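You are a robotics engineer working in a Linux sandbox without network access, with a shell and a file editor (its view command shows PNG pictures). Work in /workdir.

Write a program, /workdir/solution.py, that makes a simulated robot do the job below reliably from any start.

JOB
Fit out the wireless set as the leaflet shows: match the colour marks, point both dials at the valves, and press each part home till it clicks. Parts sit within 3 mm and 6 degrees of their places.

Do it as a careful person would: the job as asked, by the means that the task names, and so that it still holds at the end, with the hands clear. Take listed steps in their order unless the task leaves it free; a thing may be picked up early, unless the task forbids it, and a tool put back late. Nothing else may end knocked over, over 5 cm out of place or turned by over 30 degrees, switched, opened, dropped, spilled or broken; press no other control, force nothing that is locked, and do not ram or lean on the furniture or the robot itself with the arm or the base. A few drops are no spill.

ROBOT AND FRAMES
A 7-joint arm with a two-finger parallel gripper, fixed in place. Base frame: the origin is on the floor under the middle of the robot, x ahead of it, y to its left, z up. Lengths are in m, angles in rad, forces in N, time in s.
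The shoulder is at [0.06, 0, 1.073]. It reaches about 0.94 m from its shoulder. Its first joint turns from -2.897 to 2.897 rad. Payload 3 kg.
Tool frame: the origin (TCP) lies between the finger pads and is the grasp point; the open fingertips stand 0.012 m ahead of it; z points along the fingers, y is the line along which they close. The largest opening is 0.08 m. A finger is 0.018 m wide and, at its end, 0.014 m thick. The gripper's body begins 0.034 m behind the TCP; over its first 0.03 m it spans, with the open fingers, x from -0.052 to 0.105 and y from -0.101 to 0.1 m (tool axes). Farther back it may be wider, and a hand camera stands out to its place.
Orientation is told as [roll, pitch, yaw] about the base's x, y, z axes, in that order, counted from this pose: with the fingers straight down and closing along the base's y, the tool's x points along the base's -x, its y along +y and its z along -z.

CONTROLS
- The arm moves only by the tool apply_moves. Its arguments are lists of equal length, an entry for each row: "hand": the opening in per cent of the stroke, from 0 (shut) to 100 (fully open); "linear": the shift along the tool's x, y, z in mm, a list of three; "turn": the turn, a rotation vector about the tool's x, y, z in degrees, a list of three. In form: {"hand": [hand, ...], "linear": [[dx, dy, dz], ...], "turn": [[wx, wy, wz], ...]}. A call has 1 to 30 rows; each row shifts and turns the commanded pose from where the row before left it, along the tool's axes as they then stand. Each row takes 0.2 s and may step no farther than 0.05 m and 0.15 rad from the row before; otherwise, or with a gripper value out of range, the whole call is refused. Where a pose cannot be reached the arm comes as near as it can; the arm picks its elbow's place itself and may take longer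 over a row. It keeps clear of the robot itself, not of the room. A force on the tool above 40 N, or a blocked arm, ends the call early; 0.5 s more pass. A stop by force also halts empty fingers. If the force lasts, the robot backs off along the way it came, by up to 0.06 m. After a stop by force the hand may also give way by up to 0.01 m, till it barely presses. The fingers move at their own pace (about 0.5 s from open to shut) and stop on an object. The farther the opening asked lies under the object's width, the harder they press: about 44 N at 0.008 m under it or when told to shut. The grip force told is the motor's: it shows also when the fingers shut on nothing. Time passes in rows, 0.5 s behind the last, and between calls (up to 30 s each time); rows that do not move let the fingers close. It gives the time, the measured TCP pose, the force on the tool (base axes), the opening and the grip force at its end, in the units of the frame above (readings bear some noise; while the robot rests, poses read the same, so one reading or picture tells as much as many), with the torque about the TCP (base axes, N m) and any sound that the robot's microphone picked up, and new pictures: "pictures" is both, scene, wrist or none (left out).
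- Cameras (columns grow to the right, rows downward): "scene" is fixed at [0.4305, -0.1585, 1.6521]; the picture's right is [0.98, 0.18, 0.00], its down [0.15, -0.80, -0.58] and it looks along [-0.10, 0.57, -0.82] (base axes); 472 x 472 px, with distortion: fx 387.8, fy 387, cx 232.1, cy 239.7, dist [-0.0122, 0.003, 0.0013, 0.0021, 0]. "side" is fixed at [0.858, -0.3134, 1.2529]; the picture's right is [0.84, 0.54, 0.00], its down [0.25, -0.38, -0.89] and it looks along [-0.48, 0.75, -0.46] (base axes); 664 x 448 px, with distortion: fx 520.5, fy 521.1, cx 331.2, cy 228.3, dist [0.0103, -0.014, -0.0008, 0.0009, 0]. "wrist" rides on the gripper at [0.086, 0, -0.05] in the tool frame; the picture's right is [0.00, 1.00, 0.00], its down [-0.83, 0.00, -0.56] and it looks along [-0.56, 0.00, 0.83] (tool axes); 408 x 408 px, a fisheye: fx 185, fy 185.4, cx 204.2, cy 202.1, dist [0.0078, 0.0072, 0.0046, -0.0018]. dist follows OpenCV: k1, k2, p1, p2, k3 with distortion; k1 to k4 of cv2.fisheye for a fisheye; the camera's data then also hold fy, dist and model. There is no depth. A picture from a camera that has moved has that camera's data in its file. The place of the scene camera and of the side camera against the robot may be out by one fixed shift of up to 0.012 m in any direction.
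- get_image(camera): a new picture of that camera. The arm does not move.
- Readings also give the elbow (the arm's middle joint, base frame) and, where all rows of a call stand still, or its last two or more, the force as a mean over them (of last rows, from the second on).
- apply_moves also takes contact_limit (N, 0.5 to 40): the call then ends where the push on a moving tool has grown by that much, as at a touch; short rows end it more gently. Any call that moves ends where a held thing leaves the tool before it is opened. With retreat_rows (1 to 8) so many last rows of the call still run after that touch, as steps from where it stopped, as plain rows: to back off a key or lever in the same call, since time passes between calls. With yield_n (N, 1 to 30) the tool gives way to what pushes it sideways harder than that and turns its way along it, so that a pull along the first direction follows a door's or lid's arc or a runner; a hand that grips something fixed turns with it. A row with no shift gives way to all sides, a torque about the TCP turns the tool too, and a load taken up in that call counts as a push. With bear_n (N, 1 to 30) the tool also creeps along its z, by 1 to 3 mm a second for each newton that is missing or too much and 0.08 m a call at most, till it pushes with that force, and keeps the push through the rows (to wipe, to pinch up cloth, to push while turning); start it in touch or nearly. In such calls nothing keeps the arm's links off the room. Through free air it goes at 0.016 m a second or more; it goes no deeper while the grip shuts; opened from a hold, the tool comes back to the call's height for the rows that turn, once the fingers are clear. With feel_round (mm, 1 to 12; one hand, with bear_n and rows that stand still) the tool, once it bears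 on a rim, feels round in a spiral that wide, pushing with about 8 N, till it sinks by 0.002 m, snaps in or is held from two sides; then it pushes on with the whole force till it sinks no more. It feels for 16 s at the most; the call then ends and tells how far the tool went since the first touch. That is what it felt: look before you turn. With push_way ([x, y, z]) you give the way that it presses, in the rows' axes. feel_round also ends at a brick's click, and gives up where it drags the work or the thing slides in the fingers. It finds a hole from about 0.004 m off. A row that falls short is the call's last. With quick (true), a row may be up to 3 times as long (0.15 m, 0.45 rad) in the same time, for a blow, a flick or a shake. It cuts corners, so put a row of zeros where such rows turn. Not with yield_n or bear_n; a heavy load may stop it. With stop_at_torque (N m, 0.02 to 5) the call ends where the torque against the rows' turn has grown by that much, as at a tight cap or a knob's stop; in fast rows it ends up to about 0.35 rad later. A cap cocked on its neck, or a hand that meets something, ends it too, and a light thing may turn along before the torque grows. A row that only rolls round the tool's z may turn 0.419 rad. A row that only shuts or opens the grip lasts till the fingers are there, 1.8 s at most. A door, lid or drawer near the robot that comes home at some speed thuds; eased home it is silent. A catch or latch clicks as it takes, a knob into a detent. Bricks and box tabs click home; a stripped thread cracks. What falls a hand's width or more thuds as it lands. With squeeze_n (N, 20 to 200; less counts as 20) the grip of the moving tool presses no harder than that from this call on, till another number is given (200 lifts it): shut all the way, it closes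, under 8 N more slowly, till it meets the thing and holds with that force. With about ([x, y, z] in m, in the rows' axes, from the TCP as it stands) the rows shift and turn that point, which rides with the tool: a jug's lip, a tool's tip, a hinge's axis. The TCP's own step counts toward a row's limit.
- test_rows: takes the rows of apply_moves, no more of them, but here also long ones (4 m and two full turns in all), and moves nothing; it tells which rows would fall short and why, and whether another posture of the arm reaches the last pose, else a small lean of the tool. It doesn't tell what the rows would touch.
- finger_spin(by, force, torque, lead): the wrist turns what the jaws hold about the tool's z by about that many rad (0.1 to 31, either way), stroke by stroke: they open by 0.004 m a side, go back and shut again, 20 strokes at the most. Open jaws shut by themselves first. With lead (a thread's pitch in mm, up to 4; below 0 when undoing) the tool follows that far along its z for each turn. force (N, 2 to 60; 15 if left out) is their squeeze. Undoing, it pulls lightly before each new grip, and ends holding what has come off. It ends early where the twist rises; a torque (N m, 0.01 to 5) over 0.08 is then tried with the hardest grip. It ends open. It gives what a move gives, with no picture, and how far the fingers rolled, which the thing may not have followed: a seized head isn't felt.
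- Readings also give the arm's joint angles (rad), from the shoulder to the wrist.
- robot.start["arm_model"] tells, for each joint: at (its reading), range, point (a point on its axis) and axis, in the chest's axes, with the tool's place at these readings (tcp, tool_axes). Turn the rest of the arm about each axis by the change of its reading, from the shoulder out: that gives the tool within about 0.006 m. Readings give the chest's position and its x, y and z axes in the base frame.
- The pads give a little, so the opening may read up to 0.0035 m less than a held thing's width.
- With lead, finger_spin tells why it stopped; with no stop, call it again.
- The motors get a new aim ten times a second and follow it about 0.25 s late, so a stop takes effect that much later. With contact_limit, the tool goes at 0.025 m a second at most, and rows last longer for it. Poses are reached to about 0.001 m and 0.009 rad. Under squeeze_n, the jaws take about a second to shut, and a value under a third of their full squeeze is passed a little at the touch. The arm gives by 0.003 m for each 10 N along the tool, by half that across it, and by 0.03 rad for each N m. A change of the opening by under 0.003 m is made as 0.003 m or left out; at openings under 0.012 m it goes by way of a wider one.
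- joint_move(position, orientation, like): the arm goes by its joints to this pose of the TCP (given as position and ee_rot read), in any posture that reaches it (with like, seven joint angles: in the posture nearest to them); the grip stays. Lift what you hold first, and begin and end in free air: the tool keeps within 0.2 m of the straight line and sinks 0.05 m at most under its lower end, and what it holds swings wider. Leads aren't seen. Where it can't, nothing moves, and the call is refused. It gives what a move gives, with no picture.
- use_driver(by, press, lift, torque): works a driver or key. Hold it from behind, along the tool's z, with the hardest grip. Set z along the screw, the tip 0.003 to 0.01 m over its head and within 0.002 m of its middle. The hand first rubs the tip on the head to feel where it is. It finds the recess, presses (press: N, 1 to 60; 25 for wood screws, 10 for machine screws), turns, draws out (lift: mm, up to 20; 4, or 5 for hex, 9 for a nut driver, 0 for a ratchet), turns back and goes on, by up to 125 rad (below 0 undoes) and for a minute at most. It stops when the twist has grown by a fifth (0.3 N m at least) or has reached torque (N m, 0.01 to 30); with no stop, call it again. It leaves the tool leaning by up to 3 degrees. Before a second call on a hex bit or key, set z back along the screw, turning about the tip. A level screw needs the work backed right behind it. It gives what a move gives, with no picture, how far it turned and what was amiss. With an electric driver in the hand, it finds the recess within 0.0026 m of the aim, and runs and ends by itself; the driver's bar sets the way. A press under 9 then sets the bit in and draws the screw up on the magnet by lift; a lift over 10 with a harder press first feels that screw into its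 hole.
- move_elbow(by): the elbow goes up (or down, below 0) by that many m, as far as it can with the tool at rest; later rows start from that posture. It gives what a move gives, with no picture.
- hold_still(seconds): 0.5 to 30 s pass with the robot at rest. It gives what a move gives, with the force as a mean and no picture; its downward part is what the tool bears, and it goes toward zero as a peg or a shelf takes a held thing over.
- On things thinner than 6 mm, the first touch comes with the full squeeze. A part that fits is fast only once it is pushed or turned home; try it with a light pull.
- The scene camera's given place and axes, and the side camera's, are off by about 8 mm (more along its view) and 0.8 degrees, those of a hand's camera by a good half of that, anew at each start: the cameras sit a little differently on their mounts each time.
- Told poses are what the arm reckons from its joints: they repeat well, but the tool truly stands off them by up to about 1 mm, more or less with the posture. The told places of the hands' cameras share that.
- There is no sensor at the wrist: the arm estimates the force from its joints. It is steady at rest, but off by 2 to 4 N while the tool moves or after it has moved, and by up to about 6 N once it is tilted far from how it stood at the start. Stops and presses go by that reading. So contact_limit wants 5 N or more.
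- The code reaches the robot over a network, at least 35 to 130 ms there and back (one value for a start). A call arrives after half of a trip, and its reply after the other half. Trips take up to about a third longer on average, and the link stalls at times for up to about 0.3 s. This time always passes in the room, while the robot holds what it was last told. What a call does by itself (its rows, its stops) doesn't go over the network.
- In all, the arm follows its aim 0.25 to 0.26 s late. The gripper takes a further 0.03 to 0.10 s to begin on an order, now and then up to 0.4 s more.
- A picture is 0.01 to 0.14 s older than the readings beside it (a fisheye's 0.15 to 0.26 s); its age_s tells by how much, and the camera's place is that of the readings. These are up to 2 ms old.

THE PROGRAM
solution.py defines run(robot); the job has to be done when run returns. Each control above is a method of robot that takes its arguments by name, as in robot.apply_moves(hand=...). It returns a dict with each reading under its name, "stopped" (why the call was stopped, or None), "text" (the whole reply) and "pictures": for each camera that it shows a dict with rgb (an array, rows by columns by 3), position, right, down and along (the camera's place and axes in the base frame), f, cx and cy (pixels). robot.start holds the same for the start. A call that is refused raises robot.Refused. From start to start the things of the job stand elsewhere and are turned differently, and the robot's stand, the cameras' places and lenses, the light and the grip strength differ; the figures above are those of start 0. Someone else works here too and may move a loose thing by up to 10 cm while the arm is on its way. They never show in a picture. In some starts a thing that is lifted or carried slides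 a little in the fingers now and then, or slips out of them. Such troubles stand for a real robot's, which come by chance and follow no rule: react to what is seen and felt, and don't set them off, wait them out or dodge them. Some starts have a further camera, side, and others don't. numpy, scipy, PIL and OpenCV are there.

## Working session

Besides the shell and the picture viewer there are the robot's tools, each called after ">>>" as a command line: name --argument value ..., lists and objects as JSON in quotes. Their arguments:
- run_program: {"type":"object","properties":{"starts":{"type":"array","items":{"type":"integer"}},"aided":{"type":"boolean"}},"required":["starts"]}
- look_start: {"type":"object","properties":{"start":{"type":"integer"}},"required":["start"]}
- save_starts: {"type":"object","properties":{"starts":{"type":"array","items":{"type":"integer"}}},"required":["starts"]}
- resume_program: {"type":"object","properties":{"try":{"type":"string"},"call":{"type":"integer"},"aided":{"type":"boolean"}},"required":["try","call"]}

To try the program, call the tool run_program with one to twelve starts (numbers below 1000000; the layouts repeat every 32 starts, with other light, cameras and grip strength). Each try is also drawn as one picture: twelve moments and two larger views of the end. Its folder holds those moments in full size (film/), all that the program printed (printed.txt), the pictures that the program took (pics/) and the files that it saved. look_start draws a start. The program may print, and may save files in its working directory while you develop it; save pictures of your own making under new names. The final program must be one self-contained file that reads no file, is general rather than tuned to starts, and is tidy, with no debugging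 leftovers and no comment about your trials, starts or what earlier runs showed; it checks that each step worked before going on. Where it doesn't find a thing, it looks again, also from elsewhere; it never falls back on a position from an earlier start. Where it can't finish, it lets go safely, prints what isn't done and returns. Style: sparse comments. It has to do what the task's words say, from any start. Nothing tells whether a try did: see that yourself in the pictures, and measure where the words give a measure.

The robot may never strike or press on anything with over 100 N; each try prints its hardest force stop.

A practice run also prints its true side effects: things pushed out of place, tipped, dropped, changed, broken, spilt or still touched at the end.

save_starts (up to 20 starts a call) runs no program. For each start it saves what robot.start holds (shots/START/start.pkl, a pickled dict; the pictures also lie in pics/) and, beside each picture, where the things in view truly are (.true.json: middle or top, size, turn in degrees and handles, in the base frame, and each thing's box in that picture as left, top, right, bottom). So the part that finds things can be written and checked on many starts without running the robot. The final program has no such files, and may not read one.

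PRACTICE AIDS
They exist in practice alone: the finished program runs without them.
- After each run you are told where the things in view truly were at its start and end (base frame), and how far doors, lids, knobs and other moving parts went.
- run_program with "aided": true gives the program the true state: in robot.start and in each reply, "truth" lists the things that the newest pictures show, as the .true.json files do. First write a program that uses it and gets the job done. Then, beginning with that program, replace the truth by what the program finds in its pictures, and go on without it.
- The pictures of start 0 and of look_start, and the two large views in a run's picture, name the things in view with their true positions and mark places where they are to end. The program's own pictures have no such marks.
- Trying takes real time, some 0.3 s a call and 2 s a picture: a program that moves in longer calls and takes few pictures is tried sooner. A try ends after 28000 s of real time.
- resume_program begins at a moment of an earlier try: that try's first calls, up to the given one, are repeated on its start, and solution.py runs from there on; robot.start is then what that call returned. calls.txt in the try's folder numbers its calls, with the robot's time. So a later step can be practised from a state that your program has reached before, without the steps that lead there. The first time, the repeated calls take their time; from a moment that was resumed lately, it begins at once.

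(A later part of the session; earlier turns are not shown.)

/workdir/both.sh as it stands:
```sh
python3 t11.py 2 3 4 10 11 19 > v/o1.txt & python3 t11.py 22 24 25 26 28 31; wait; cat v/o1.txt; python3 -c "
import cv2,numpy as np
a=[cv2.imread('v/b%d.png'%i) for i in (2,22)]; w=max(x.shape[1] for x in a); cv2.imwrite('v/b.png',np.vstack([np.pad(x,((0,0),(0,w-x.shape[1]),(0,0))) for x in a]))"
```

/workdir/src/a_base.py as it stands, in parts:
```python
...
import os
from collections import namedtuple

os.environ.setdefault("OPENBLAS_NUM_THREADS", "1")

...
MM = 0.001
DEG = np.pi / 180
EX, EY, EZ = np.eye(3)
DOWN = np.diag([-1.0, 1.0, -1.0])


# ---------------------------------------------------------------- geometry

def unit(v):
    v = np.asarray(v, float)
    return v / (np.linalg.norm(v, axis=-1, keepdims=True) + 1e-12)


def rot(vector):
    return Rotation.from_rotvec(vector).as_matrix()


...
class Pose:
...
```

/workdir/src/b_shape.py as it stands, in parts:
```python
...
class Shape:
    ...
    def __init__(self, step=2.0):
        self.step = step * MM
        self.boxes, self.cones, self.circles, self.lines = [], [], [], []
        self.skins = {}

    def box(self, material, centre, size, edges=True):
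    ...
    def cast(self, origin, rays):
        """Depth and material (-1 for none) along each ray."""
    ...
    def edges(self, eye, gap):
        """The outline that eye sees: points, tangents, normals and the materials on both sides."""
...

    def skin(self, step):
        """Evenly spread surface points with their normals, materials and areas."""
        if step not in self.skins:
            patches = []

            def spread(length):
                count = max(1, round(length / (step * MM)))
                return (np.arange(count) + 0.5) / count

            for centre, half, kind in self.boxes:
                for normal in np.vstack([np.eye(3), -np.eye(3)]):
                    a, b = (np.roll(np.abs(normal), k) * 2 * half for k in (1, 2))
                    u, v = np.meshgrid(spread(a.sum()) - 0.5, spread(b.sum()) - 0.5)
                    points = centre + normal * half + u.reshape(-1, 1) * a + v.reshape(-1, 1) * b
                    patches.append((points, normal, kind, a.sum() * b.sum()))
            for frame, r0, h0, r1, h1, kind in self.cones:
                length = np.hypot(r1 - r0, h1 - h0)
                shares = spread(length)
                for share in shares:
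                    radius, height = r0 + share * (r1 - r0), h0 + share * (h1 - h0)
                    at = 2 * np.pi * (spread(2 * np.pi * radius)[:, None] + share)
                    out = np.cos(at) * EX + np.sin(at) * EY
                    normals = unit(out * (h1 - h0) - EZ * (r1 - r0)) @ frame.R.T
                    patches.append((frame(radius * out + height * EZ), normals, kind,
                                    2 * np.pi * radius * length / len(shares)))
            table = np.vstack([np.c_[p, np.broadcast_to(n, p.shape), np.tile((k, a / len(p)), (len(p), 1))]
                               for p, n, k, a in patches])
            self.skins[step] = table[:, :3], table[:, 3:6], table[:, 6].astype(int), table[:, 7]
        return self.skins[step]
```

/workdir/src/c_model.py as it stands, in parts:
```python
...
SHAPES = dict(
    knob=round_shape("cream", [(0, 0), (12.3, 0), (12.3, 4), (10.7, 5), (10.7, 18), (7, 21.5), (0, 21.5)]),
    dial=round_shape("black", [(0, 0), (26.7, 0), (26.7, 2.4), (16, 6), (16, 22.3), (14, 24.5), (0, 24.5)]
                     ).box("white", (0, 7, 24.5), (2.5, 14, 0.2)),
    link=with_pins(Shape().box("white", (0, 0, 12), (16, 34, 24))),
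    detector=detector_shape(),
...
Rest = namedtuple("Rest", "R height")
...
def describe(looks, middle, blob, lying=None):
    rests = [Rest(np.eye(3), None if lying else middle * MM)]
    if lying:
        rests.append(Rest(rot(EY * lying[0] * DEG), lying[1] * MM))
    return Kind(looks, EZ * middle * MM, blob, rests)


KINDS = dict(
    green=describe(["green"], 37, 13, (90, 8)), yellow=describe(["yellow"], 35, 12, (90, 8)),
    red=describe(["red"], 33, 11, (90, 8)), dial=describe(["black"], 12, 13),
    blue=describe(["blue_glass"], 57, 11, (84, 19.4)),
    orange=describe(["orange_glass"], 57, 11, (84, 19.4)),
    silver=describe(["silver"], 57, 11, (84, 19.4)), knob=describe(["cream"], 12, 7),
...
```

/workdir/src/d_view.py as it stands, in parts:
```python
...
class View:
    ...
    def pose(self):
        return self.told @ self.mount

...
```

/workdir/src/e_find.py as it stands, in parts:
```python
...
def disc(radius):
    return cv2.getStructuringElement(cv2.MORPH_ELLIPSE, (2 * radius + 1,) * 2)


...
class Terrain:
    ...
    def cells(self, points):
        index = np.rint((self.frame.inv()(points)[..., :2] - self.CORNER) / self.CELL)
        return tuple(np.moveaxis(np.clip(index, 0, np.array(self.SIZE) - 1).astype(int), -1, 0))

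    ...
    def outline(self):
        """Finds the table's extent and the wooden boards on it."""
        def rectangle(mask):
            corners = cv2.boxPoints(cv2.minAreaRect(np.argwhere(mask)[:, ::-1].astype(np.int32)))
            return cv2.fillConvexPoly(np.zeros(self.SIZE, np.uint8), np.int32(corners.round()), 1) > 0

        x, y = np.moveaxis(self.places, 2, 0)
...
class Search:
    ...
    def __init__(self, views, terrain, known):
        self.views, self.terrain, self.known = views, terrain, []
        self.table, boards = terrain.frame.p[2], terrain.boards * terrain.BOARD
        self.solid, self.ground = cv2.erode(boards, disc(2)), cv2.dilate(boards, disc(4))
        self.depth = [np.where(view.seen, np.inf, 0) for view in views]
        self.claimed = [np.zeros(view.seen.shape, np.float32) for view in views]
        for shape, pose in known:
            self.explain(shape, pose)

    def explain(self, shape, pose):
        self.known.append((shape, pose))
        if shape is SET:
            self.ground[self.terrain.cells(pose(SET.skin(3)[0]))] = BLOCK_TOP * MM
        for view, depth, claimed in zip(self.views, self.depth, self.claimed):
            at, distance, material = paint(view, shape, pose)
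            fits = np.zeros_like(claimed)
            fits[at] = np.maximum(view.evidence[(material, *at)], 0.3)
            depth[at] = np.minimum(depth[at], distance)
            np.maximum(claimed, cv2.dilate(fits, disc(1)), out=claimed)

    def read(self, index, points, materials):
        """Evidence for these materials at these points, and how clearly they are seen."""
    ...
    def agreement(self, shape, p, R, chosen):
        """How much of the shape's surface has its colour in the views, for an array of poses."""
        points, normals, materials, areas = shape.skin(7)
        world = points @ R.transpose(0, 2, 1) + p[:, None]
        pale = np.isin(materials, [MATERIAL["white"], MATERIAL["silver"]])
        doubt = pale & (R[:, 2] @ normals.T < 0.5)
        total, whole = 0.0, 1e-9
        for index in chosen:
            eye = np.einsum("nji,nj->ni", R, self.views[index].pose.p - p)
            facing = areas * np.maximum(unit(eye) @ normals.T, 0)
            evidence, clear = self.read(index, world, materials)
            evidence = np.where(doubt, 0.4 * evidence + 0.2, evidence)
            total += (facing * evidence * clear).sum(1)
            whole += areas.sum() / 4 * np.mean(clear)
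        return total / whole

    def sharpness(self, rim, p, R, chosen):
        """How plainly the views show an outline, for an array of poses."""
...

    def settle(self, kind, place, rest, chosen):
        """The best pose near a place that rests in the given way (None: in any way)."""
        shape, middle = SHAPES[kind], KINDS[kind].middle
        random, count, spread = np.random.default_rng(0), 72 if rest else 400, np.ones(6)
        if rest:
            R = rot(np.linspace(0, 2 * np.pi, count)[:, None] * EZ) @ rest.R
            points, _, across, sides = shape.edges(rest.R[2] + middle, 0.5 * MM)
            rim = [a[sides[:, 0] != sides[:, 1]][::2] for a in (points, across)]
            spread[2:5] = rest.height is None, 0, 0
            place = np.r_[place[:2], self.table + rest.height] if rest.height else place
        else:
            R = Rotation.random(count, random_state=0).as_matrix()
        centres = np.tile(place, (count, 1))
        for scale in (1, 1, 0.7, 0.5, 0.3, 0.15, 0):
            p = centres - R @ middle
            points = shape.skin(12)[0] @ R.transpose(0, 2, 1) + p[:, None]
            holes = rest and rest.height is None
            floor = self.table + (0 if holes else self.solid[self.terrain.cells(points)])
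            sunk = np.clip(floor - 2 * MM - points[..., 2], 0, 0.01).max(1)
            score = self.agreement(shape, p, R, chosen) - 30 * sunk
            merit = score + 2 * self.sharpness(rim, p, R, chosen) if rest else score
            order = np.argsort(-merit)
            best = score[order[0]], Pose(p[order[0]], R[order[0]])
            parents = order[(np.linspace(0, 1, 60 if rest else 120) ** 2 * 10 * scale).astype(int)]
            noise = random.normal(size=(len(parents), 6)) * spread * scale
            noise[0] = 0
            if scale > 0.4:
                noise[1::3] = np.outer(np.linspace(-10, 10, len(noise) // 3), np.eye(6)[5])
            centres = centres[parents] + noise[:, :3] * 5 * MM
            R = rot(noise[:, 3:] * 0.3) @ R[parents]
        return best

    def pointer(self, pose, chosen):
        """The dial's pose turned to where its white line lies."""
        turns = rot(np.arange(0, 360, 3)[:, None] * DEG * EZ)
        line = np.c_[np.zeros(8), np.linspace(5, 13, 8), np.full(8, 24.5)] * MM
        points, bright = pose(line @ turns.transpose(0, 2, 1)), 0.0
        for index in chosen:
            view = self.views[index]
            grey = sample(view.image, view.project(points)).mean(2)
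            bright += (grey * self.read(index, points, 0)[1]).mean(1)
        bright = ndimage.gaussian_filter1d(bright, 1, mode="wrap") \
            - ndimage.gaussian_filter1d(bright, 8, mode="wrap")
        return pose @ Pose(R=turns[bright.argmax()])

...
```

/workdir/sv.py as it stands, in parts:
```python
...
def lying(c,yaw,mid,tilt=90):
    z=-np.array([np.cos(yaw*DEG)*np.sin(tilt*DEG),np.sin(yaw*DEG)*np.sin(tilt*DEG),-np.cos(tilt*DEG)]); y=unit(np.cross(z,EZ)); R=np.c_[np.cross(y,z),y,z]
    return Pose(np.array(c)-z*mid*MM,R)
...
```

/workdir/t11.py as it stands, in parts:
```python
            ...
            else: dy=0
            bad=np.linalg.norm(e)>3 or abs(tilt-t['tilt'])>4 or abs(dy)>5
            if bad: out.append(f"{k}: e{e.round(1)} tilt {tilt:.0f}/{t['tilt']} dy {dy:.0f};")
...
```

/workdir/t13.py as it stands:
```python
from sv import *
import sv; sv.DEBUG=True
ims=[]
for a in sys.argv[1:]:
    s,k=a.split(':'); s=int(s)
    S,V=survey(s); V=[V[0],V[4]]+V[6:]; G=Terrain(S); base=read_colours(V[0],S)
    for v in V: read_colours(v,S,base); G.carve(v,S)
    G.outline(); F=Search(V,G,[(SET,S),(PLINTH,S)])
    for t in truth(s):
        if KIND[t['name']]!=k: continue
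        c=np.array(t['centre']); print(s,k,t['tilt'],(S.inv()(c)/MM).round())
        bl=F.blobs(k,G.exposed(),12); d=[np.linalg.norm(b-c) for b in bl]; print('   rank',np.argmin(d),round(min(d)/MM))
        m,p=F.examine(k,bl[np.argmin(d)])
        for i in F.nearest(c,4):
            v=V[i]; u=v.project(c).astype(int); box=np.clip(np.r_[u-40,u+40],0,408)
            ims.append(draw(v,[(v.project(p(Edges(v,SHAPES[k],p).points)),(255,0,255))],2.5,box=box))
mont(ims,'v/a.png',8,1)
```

View /workdir/v/a.png

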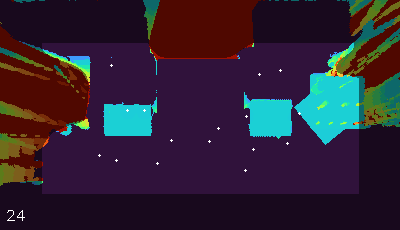

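```bash
cd /workdir && python3 - <<'E'
s=open('src/a_base.py').read()
s=s.replace("from collections import namedtuple\n","from collections import namedtuple\nfrom functools import lru_cache\n")
s=s.replace("""DOWN = np.diag([-1.0, 1.0, -1.0])
""","""DOWN = np.diag([-1.0, 1.0, -1.0])
SIGHTS = np.array([[np.sqrt(1 - z * z) * np.cos(2.4 * i), np.sqrt(1 - z * z) * np.sin(2.4 * i), z]
                   for i, z in enumerate(np.linspace(-1, 1, 120))])
""")
open('src/a_base.py','w').write(s)
s=open('src/b_shape.py').read()
a=s.index("    def skin(self")
s=s[:a]+'''    @lru_cache(None)
    def skin(self, step):
        """Evenly spread surface points with their normals, materials and areas."""
        patches = []

        def spread(length):
            count = max(1, round(length / (step * MM)))
            return (np.arange(count) + 0.5) / count

        for centre, half, kind in self.boxes:
            for normal in np.vstack([np.eye(3), -np.eye(3)]):
                a, b = (np.roll(np.abs(normal), k) * 2 * half for k in (1, 2))
                u, v = np.meshgrid(spread(a.sum()) - 0.5, spread(b.sum()) - 0.5)
                points = centre + normal * half + u.reshape(-1, 1) * a + v.reshape(-1, 1) * b
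                patches.append((points, normal, kind, a.sum() * b.sum()))
        for frame, r0, h0, r1, h1, kind in self.cones:
            length = np.hypot(r1 - r0, h1 - h0)
            shares = spread(length)
            for share in shares:
                radius, height = r0 + share * (r1 - r0), h0 + share * (h1 - h0)
                at = 2 * np.pi * (spread(2 * np.pi * radius)[:, None] + share)
                out = np.cos(at) * EX + np.sin(at) * EY
                normals = unit(out * (h1 - h0) - EZ * (r1 - r0)) @ frame.R.T
                patches.append((frame(radius * out + height * EZ), normals, kind,
                                2 * np.pi * radius * length / len(shares)))
        table = np.vstack([np.c_[p, np.broadcast_to(n, p.shape), np.tile((k, a / len(p)), (len(p), 1))]
                           for p, n, k, a in patches])
        return table[:, :3], table[:, 3:6], table[:, 6].astype(int), table[:, 7]

    @lru_cache(None)
    def exposure(self, step):
        """The area that each skin point shows towards each of the SIGHTS."""
        points, normals, _, areas = self.skin(step)
        rays = np.repeat(-SIGHTS, len(points), axis=0)
        depth = self.cast(np.tile(points, (len(SIGHTS), 1)) - rays, rays)[0]
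        return (depth > 1 - 0.3 * MM).reshape(len(SIGHTS), -1) * np.maximum(SIGHTS @ normals.T, 0) * areas
'''
s=s.replace("        self.skins = {}\n","")
open('src/b_shape.py','w').write(s)
s=open('src/c_model.py').read()
s=s.replace("""    if lying:
        rests.append(Rest(rot(EY * lying[0] * DEG), lying[1] * MM))""","""    for side in (-1, 1) if lying else ():
        rests.append(Rest(rot(EY * side * lying[0] * DEG), lying[1] * MM))""")
open('src/c_model.py','w').write(s)
s=open('src/e_find.py').read()
s=s.replace("""        def rectangle(mask):
            corners = cv2.boxPoints(cv2.minAreaRect(np.argwhere(mask)[:, ::-1].astype(np.int32)))
            return cv2.fillConvexPoly(np.zeros(self.SIZE, np.uint8), np.int32(corners.round()), 1) > 0
""","""        def filled(mask):
            hull = cv2.convexHull(np.argwhere(mask)[:, ::-1].astype(np.int32))
            box = np.int32(cv2.boxPoints(cv2.minAreaRect(hull)).round())
            corners = box if cv2.contourArea(hull) > 0.8 * cv2.contourArea(box) else hull
            return cv2.fillConvexPoly(np.zeros(self.SIZE, np.uint8), corners, 1) > 0
""").replace("rectangle(mask)","filled(mask)")
s=s.replace("""            facing = areas * np.maximum(unit(eye) @ normals.T, 0)
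""","""            facing = exposure[(eye @ SIGHTS.T).argmax(1)]
""").replace("points, normals, materials, areas = shape.skin(7)\n        world","(points, normals, materials, _), exposure = shape.skin(7), shape.exposure(7)\n        world").replace("whole += areas.sum() / 4 * np.mean(clear)","whole += exposure.sum(1).mean() * np.mean(clear)")
a=s.index("    def settle("); b=s.index("    def pointer(")
s=s[:a]+'''    def settle(self, kind, place, rest, chosen):
        """The best pose near a place that rests in the given way (None: in any way)."""
        shape, middle = SHAPES[kind], KINDS[kind].middle
        random, spread, solid = np.random.default_rng(0), np.ones(6), self.solid
        if rest:
            R = sweep = rot(np.linspace(0, np.pi, 20)[:, None] * EZ) @ rest.R
            points, _, across, sides = shape.edges(rest.R[2] + middle, 0.5 * MM)
            rim = [a[sides[:, 0] != sides[:, 1]][::2] for a in (points, across)]
            spread[2:5] = rest.height is None, 0, 0
            if rest.height:
                place = np.r_[place[:2], self.table + rest.height]
            else:
                solid = 0 * solid
        else:
            R = Rotation.random(400, random_state=0).as_matrix()
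        centres = np.tile(place, (len(R), 1))
        for scale in (1, 1, 0.7, 0.5, 0.3, 0.15, 0):
            p = centres - R @ middle
            points = shape.skin(12)[0] @ R.transpose(0, 2, 1) + p[:, None]
            sunk = solid[self.terrain.cells(points)] + self.table - points[..., 2] - 2 * MM
            score = self.agreement(shape, p, R, chosen) - 30 * np.clip(sunk, 0, 0.01).max(1)
            order = np.argsort(-score - (1.5 * self.sharpness(rim, p, R, chosen) if rest else 0))
            best = score[order[0]], Pose(p[order[0]], R[order[0]])
            parents = order[(np.linspace(0, 1, 50 if rest else 120) ** 2 * 10 * scale).astype(int)]
            noise = random.normal(size=(len(parents), 6)) * spread * scale
            noise[0] = 0
            centres = centres[parents] + noise[:, :3] * 5 * MM
            R = rot(noise[:, 3:] * 0.3) @ R[parents]
            if rest and scale > 0.4:
                centres[-len(sweep):], R[-len(sweep):] = centres[0], sweep
        return best

'''+s[b:]
open('src/e_find.py','w').write(s)
E
sh both.sh
```

```text
22 6.1s 18.9s gre 77 yel 67 red 71 dia 98,96 blu 56 ora 58 sil 72,65,65 kno 93,91,88 lin 79,55 det 72 
       blue: e[ 0.4 -0.6  3.4] tilt 0/0 dy 0; link: e[-9.  -9.3  3.8] tilt 108/90 dy 0;
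24 3.9s 21.0s gre 63 yel 63 red 72 dia 97,97 blu 59 ora 63 sil 73,62,57 kno 90,87,86 lin 74,56 det 59  
25 3.7s 22.7s gre 77 yel 68 red 71 dia 98,95 blu 55 ora 73 sil 77,58,57 kno 88,86,83 lin 75,67 det 65 
       blue: e[0.5 0.3 3.8] tilt 0/0 dy 0;
26 4.0s 21.5s gre 67 yel 71 red 74 dia 95,94 blu 65 ora 59 sil 81,62,61 kno 93,91,88 lin 77,72 det 69 
       orange: e[-0.1  0.7  3.6] tilt 0/0 dy 0;
28 3.9s 19.5s gre 58 yel 71 red 60 dia 96,94 blu 77 ora 54 sil 79,58,57 kno 91,89,87 lin 76,75 det 54 
       orange: e[0.4 0.5 3.8] tilt 0/0 dy 0;
31 4.0s 18.7s gre 71 yel 74 red 68 dia 94,93 blu 53 ora 81 sil 57,56,53 kno 90,87,82 lin 69,67 det 72 
       blue: e[-0.7 -0.8  2.8] tilt 0/0 dy 0;
2 5.8s 28.3s gre 75 yel 69 red 69 dia 96,95 blu 71 ora 60 sil 76,66,56 kno 90,90,86 lin 76,58 det 62  
3 3.5s 19.1s gre 74 yel 71 red 75 dia 96,94 blu 52 ora 67 sil 78,63,59 kno 92,90,87 lin 82,69 det 54 
       blue: e[-1.5  1.1  2.7] tilt 0/0 dy 0;
4 3.7s 20.4s gre 81 yel 71 red 75 dia 98,94 blu 52 ora 49 sil 75,62,59 kno 90,89,85 lin 82,74 det 60  
10 4.1s 22.7s gre 66 yel 76 red  dia 95,93 blu 59 ora 79 sil 77,65,62 kno 97,95,90 lin 74,72 det 58 
       red:MISSING blue: e[0.2 0.9 2.9] tilt 0/0 dy 0;
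11 4.5s 28.2s gre 74 yel 61 red 70 dia 98,96 blu 80 ora 57 sil 79,58,55 kno 97,93,93 lin 82,69 det 48 
       orange: e[-0.6  0.3  4. ] tilt 0/0 dy 0; detector: e[-0.9  0.9  0. ] tilt 94/89 dy 0;
19 3.9s 17.6s gre 74 yel 78 red 77 dia 96,95 blu 62 ora 60 sil 73,70,52 kno 96,95,89 lin 82,73 det 57 
       orange: e[ 0.8 -1.5  2.8] tilt 0/0 dy 0;
```

```bash
cd /workdir && python3 t13.py 10:red 10:detector 22:link 25:blue 11:orange
```

```text
10 red 83 [287.  79.  18.]
   rank 0 20
       red None score 0.17 share 0.44 apart 0.73 floats -12
10 detector 89 [314.  45.   7.]
   rank 3 4
       detector None score 0.55 share 0.63 apart 0.82 floats -2
22 link 90 [ 324. -251.    8.]
   rank 0 7
       link None score 0.66 share 0.44 apart 0.86 floats -10
       link 0.008 score 0.87 share 0.68 apart 0.91 floats -0
       link 0.008 score 0.86 share 0.62 apart 0.92 floats -0
       link None score 0.85 share 0.69 apart 0.92 floats -2
22 link 90 [287. -20.   8.]
   rank 1 7
       link 0.008 score 0.62 share 0.39 apart 0.93 floats -20
       link None score 0.66 share 0.45 apart 0.92 floats -18
25 blue 0 [-231. -101.   51.]
   rank 0 14
       blue None score 0.34 share 0.61 apart 0.93 floats -9
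       blue None score 0.22 share 0.31 apart 0.83 floats -6
11 orange 0 [-378.  -59.   51.]
   rank 0 15
       orange None score 0.41 share 0.68 apart 0.79 floats -9
       orange None score 0.42 share 0.55 apart 0.63 floats -9
```

View /workdir/v/a.png

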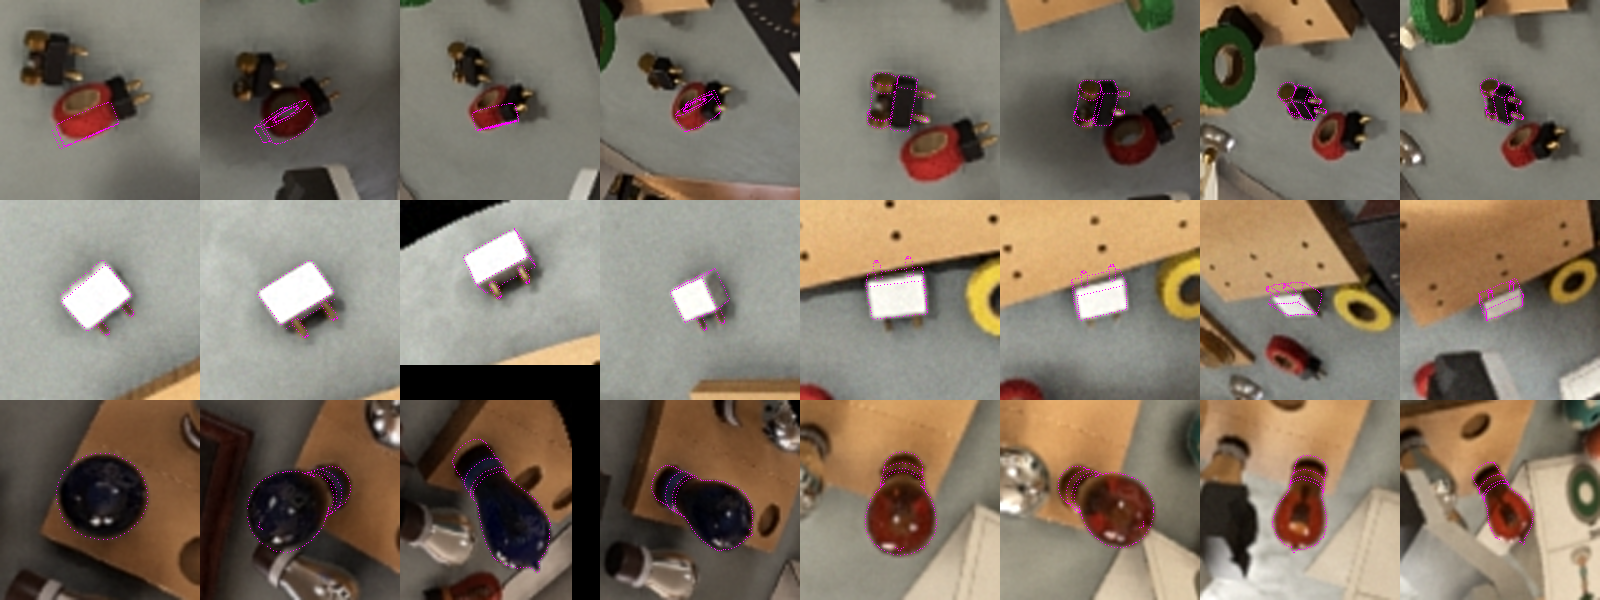

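```bash
cd /workdir && python3 - <<'E'
s=open('src/e_find.py').read()
a=s.index("    def settle("); b=s.index("    def pointer(")
s=s[:a]+'''    def settle(self, kind, place, rest, chosen):
        """The best pose near a place that rests in the given way (None: in any way)."""
        shape, middle = SHAPES[kind], KINDS[kind].middle
        random, spread = np.random.default_rng(0), np.ones(6)
        if rest:
            R = sweep = rot(np.linspace(0, np.pi, 20)[:, None] * EZ) @ rest.R
            points, _, across, sides = shape.edges(rest.R[2] + middle, 0.5 * MM)
            rim = [a[sides[:, 0] != sides[:, 1]][::2] for a in (points, across)]
            spread[2:5] = rest.height is None, 0, 0
            place = np.r_[place[:2], self.table + rest.height] if rest.height else place
        else:
            R = Rotation.random(600, random_state=0).as_matrix()
        centres = np.tile(place, (len(R), 1))
        for scale in (1, 1, 0.7, 0.5, 0.3, 0.15, 0):
            p = centres - R @ middle
            if not rest:
                points = shape.skin(7)[0] @ R.transpose(0, 2, 1) + p[:, None]
                p[:, 2] += (self.solid[self.terrain.cells(points)] + self.table - points[..., 2]).max(1)
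            score = self.agreement(shape, p, R, chosen)
            order = np.argsort(-score - (1.5 * self.sharpness(rim, p, R, chosen) if rest else 0))
            best = score[order[0]], Pose(p[order[0]], R[order[0]])
            count = 50 if rest else 150
            parents = order[(np.linspace(0, 1, count) ** 2 * count / 5 * scale).astype(int)]
            noise = random.normal(size=(count, 6)) * spread * scale
            noise[0] = 0
            centres = centres[parents] + noise[:, :3] * 5 * MM
            R = rot(noise[:, 3:] * 0.3) @ R[parents]
            if rest and scale > 0.4:
                centres[-len(sweep):], R[-len(sweep):] = centres[0], sweep
        return best

'''+s[b:]
s=s.replace("""            self.ground[self.terrain.cells(pose(SET.skin(3)[0]))] = BLOCK_TOP * MM
""","""            cells = self.terrain.cells(pose(SET.skin(3)[0]))
            self.solid[cells], self.ground[cells] = DECK * MM, BLOCK_TOP * MM
""").replace("cv2.erode(boards, disc(2))","cv2.erode(boards, disc(3))")
open('src/e_find.py','w').write(s)
E
sed -i 's/np.linalg.norm(e)>3 /np.linalg.norm(e*[1,1,.5])>3 /' t11.py; sh both.sh
```

```text
22 5.1s 20.5s gre 77 yel 67 red 71 dia 98,96 blu 56 ora 58 sil 72,65,65 kno 93,91,88 lin 79,54 det 72 
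       link: e[-8.7 -9.1  0.2] tilt 90/90 dy 0;
24 5.3s 27.4s gre 63 yel 63 red 72 dia 97,97 blu 59 ora 63 sil 73,62,57 kno 90,87,86 lin 74,56 det 59  
25 3.6s 29.8s gre 77 yel 68 red 71 dia 98,95 blu 55 ora 73 sil 77,58,57 kno 88,86,83 lin 75,67 det 65  
26 4.9s 23.1s gre 67 yel 71 red 74 dia 95,94 blu 65 ora 59 sil 81,62,61 kno 93,91,88 lin 77,72 det 69  
28 4.0s 19.5s gre 58 yel 71 red 60 dia 96,94 blu 77 ora 54 sil 79,58,57 kno 91,89,87 lin 76,75 det 54  
31 4.0s 24.8s gre 71 yel 74 red 68 dia 94,93 blu 53 ora 81 sil 57,56,53 kno 90,87,82 lin 69,67 det 72  
2 5.0s 31.6s gre 75 yel 69 red 69 dia 96,95 blu 71 ora 60 sil 76,67,56 kno 90,90,86 lin 76,60 det 62 
       link: e[ -2.7   0.9 -10.9] tilt 0/90 dy 0;
3 4.4s 24.7s gre 74 yel 71 red 75 dia 96,94 blu 52 ora 67 sil 78,63,59 kno 92,90,87 lin 82,69 det 54  
4 3.5s 31.2s gre 81 yel 72 red 75 dia 98,94 blu 52 ora 49 sil 75,62,59 kno 90,89,85 lin 82,74 det 60  
10 4.0s 27.2s gre 66 yel 76 red 58 dia 95,93 blu 59 ora 79 sil 77,67,62 kno 97,95,90 lin 74,72 det 59  
11 4.2s 24.3s gre 74 yel 61 red 70 dia 98,96 blu 80 ora 57 sil 79,58,55 kno 97,93,93 lin 82,69 det 45  
19 4.0s 24.2s gre 74 yel 78 red 77 dia 96,95 blu 64 ora 60 sil 73,70,52 kno 96,95,89 lin 82,73 det 57  
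```

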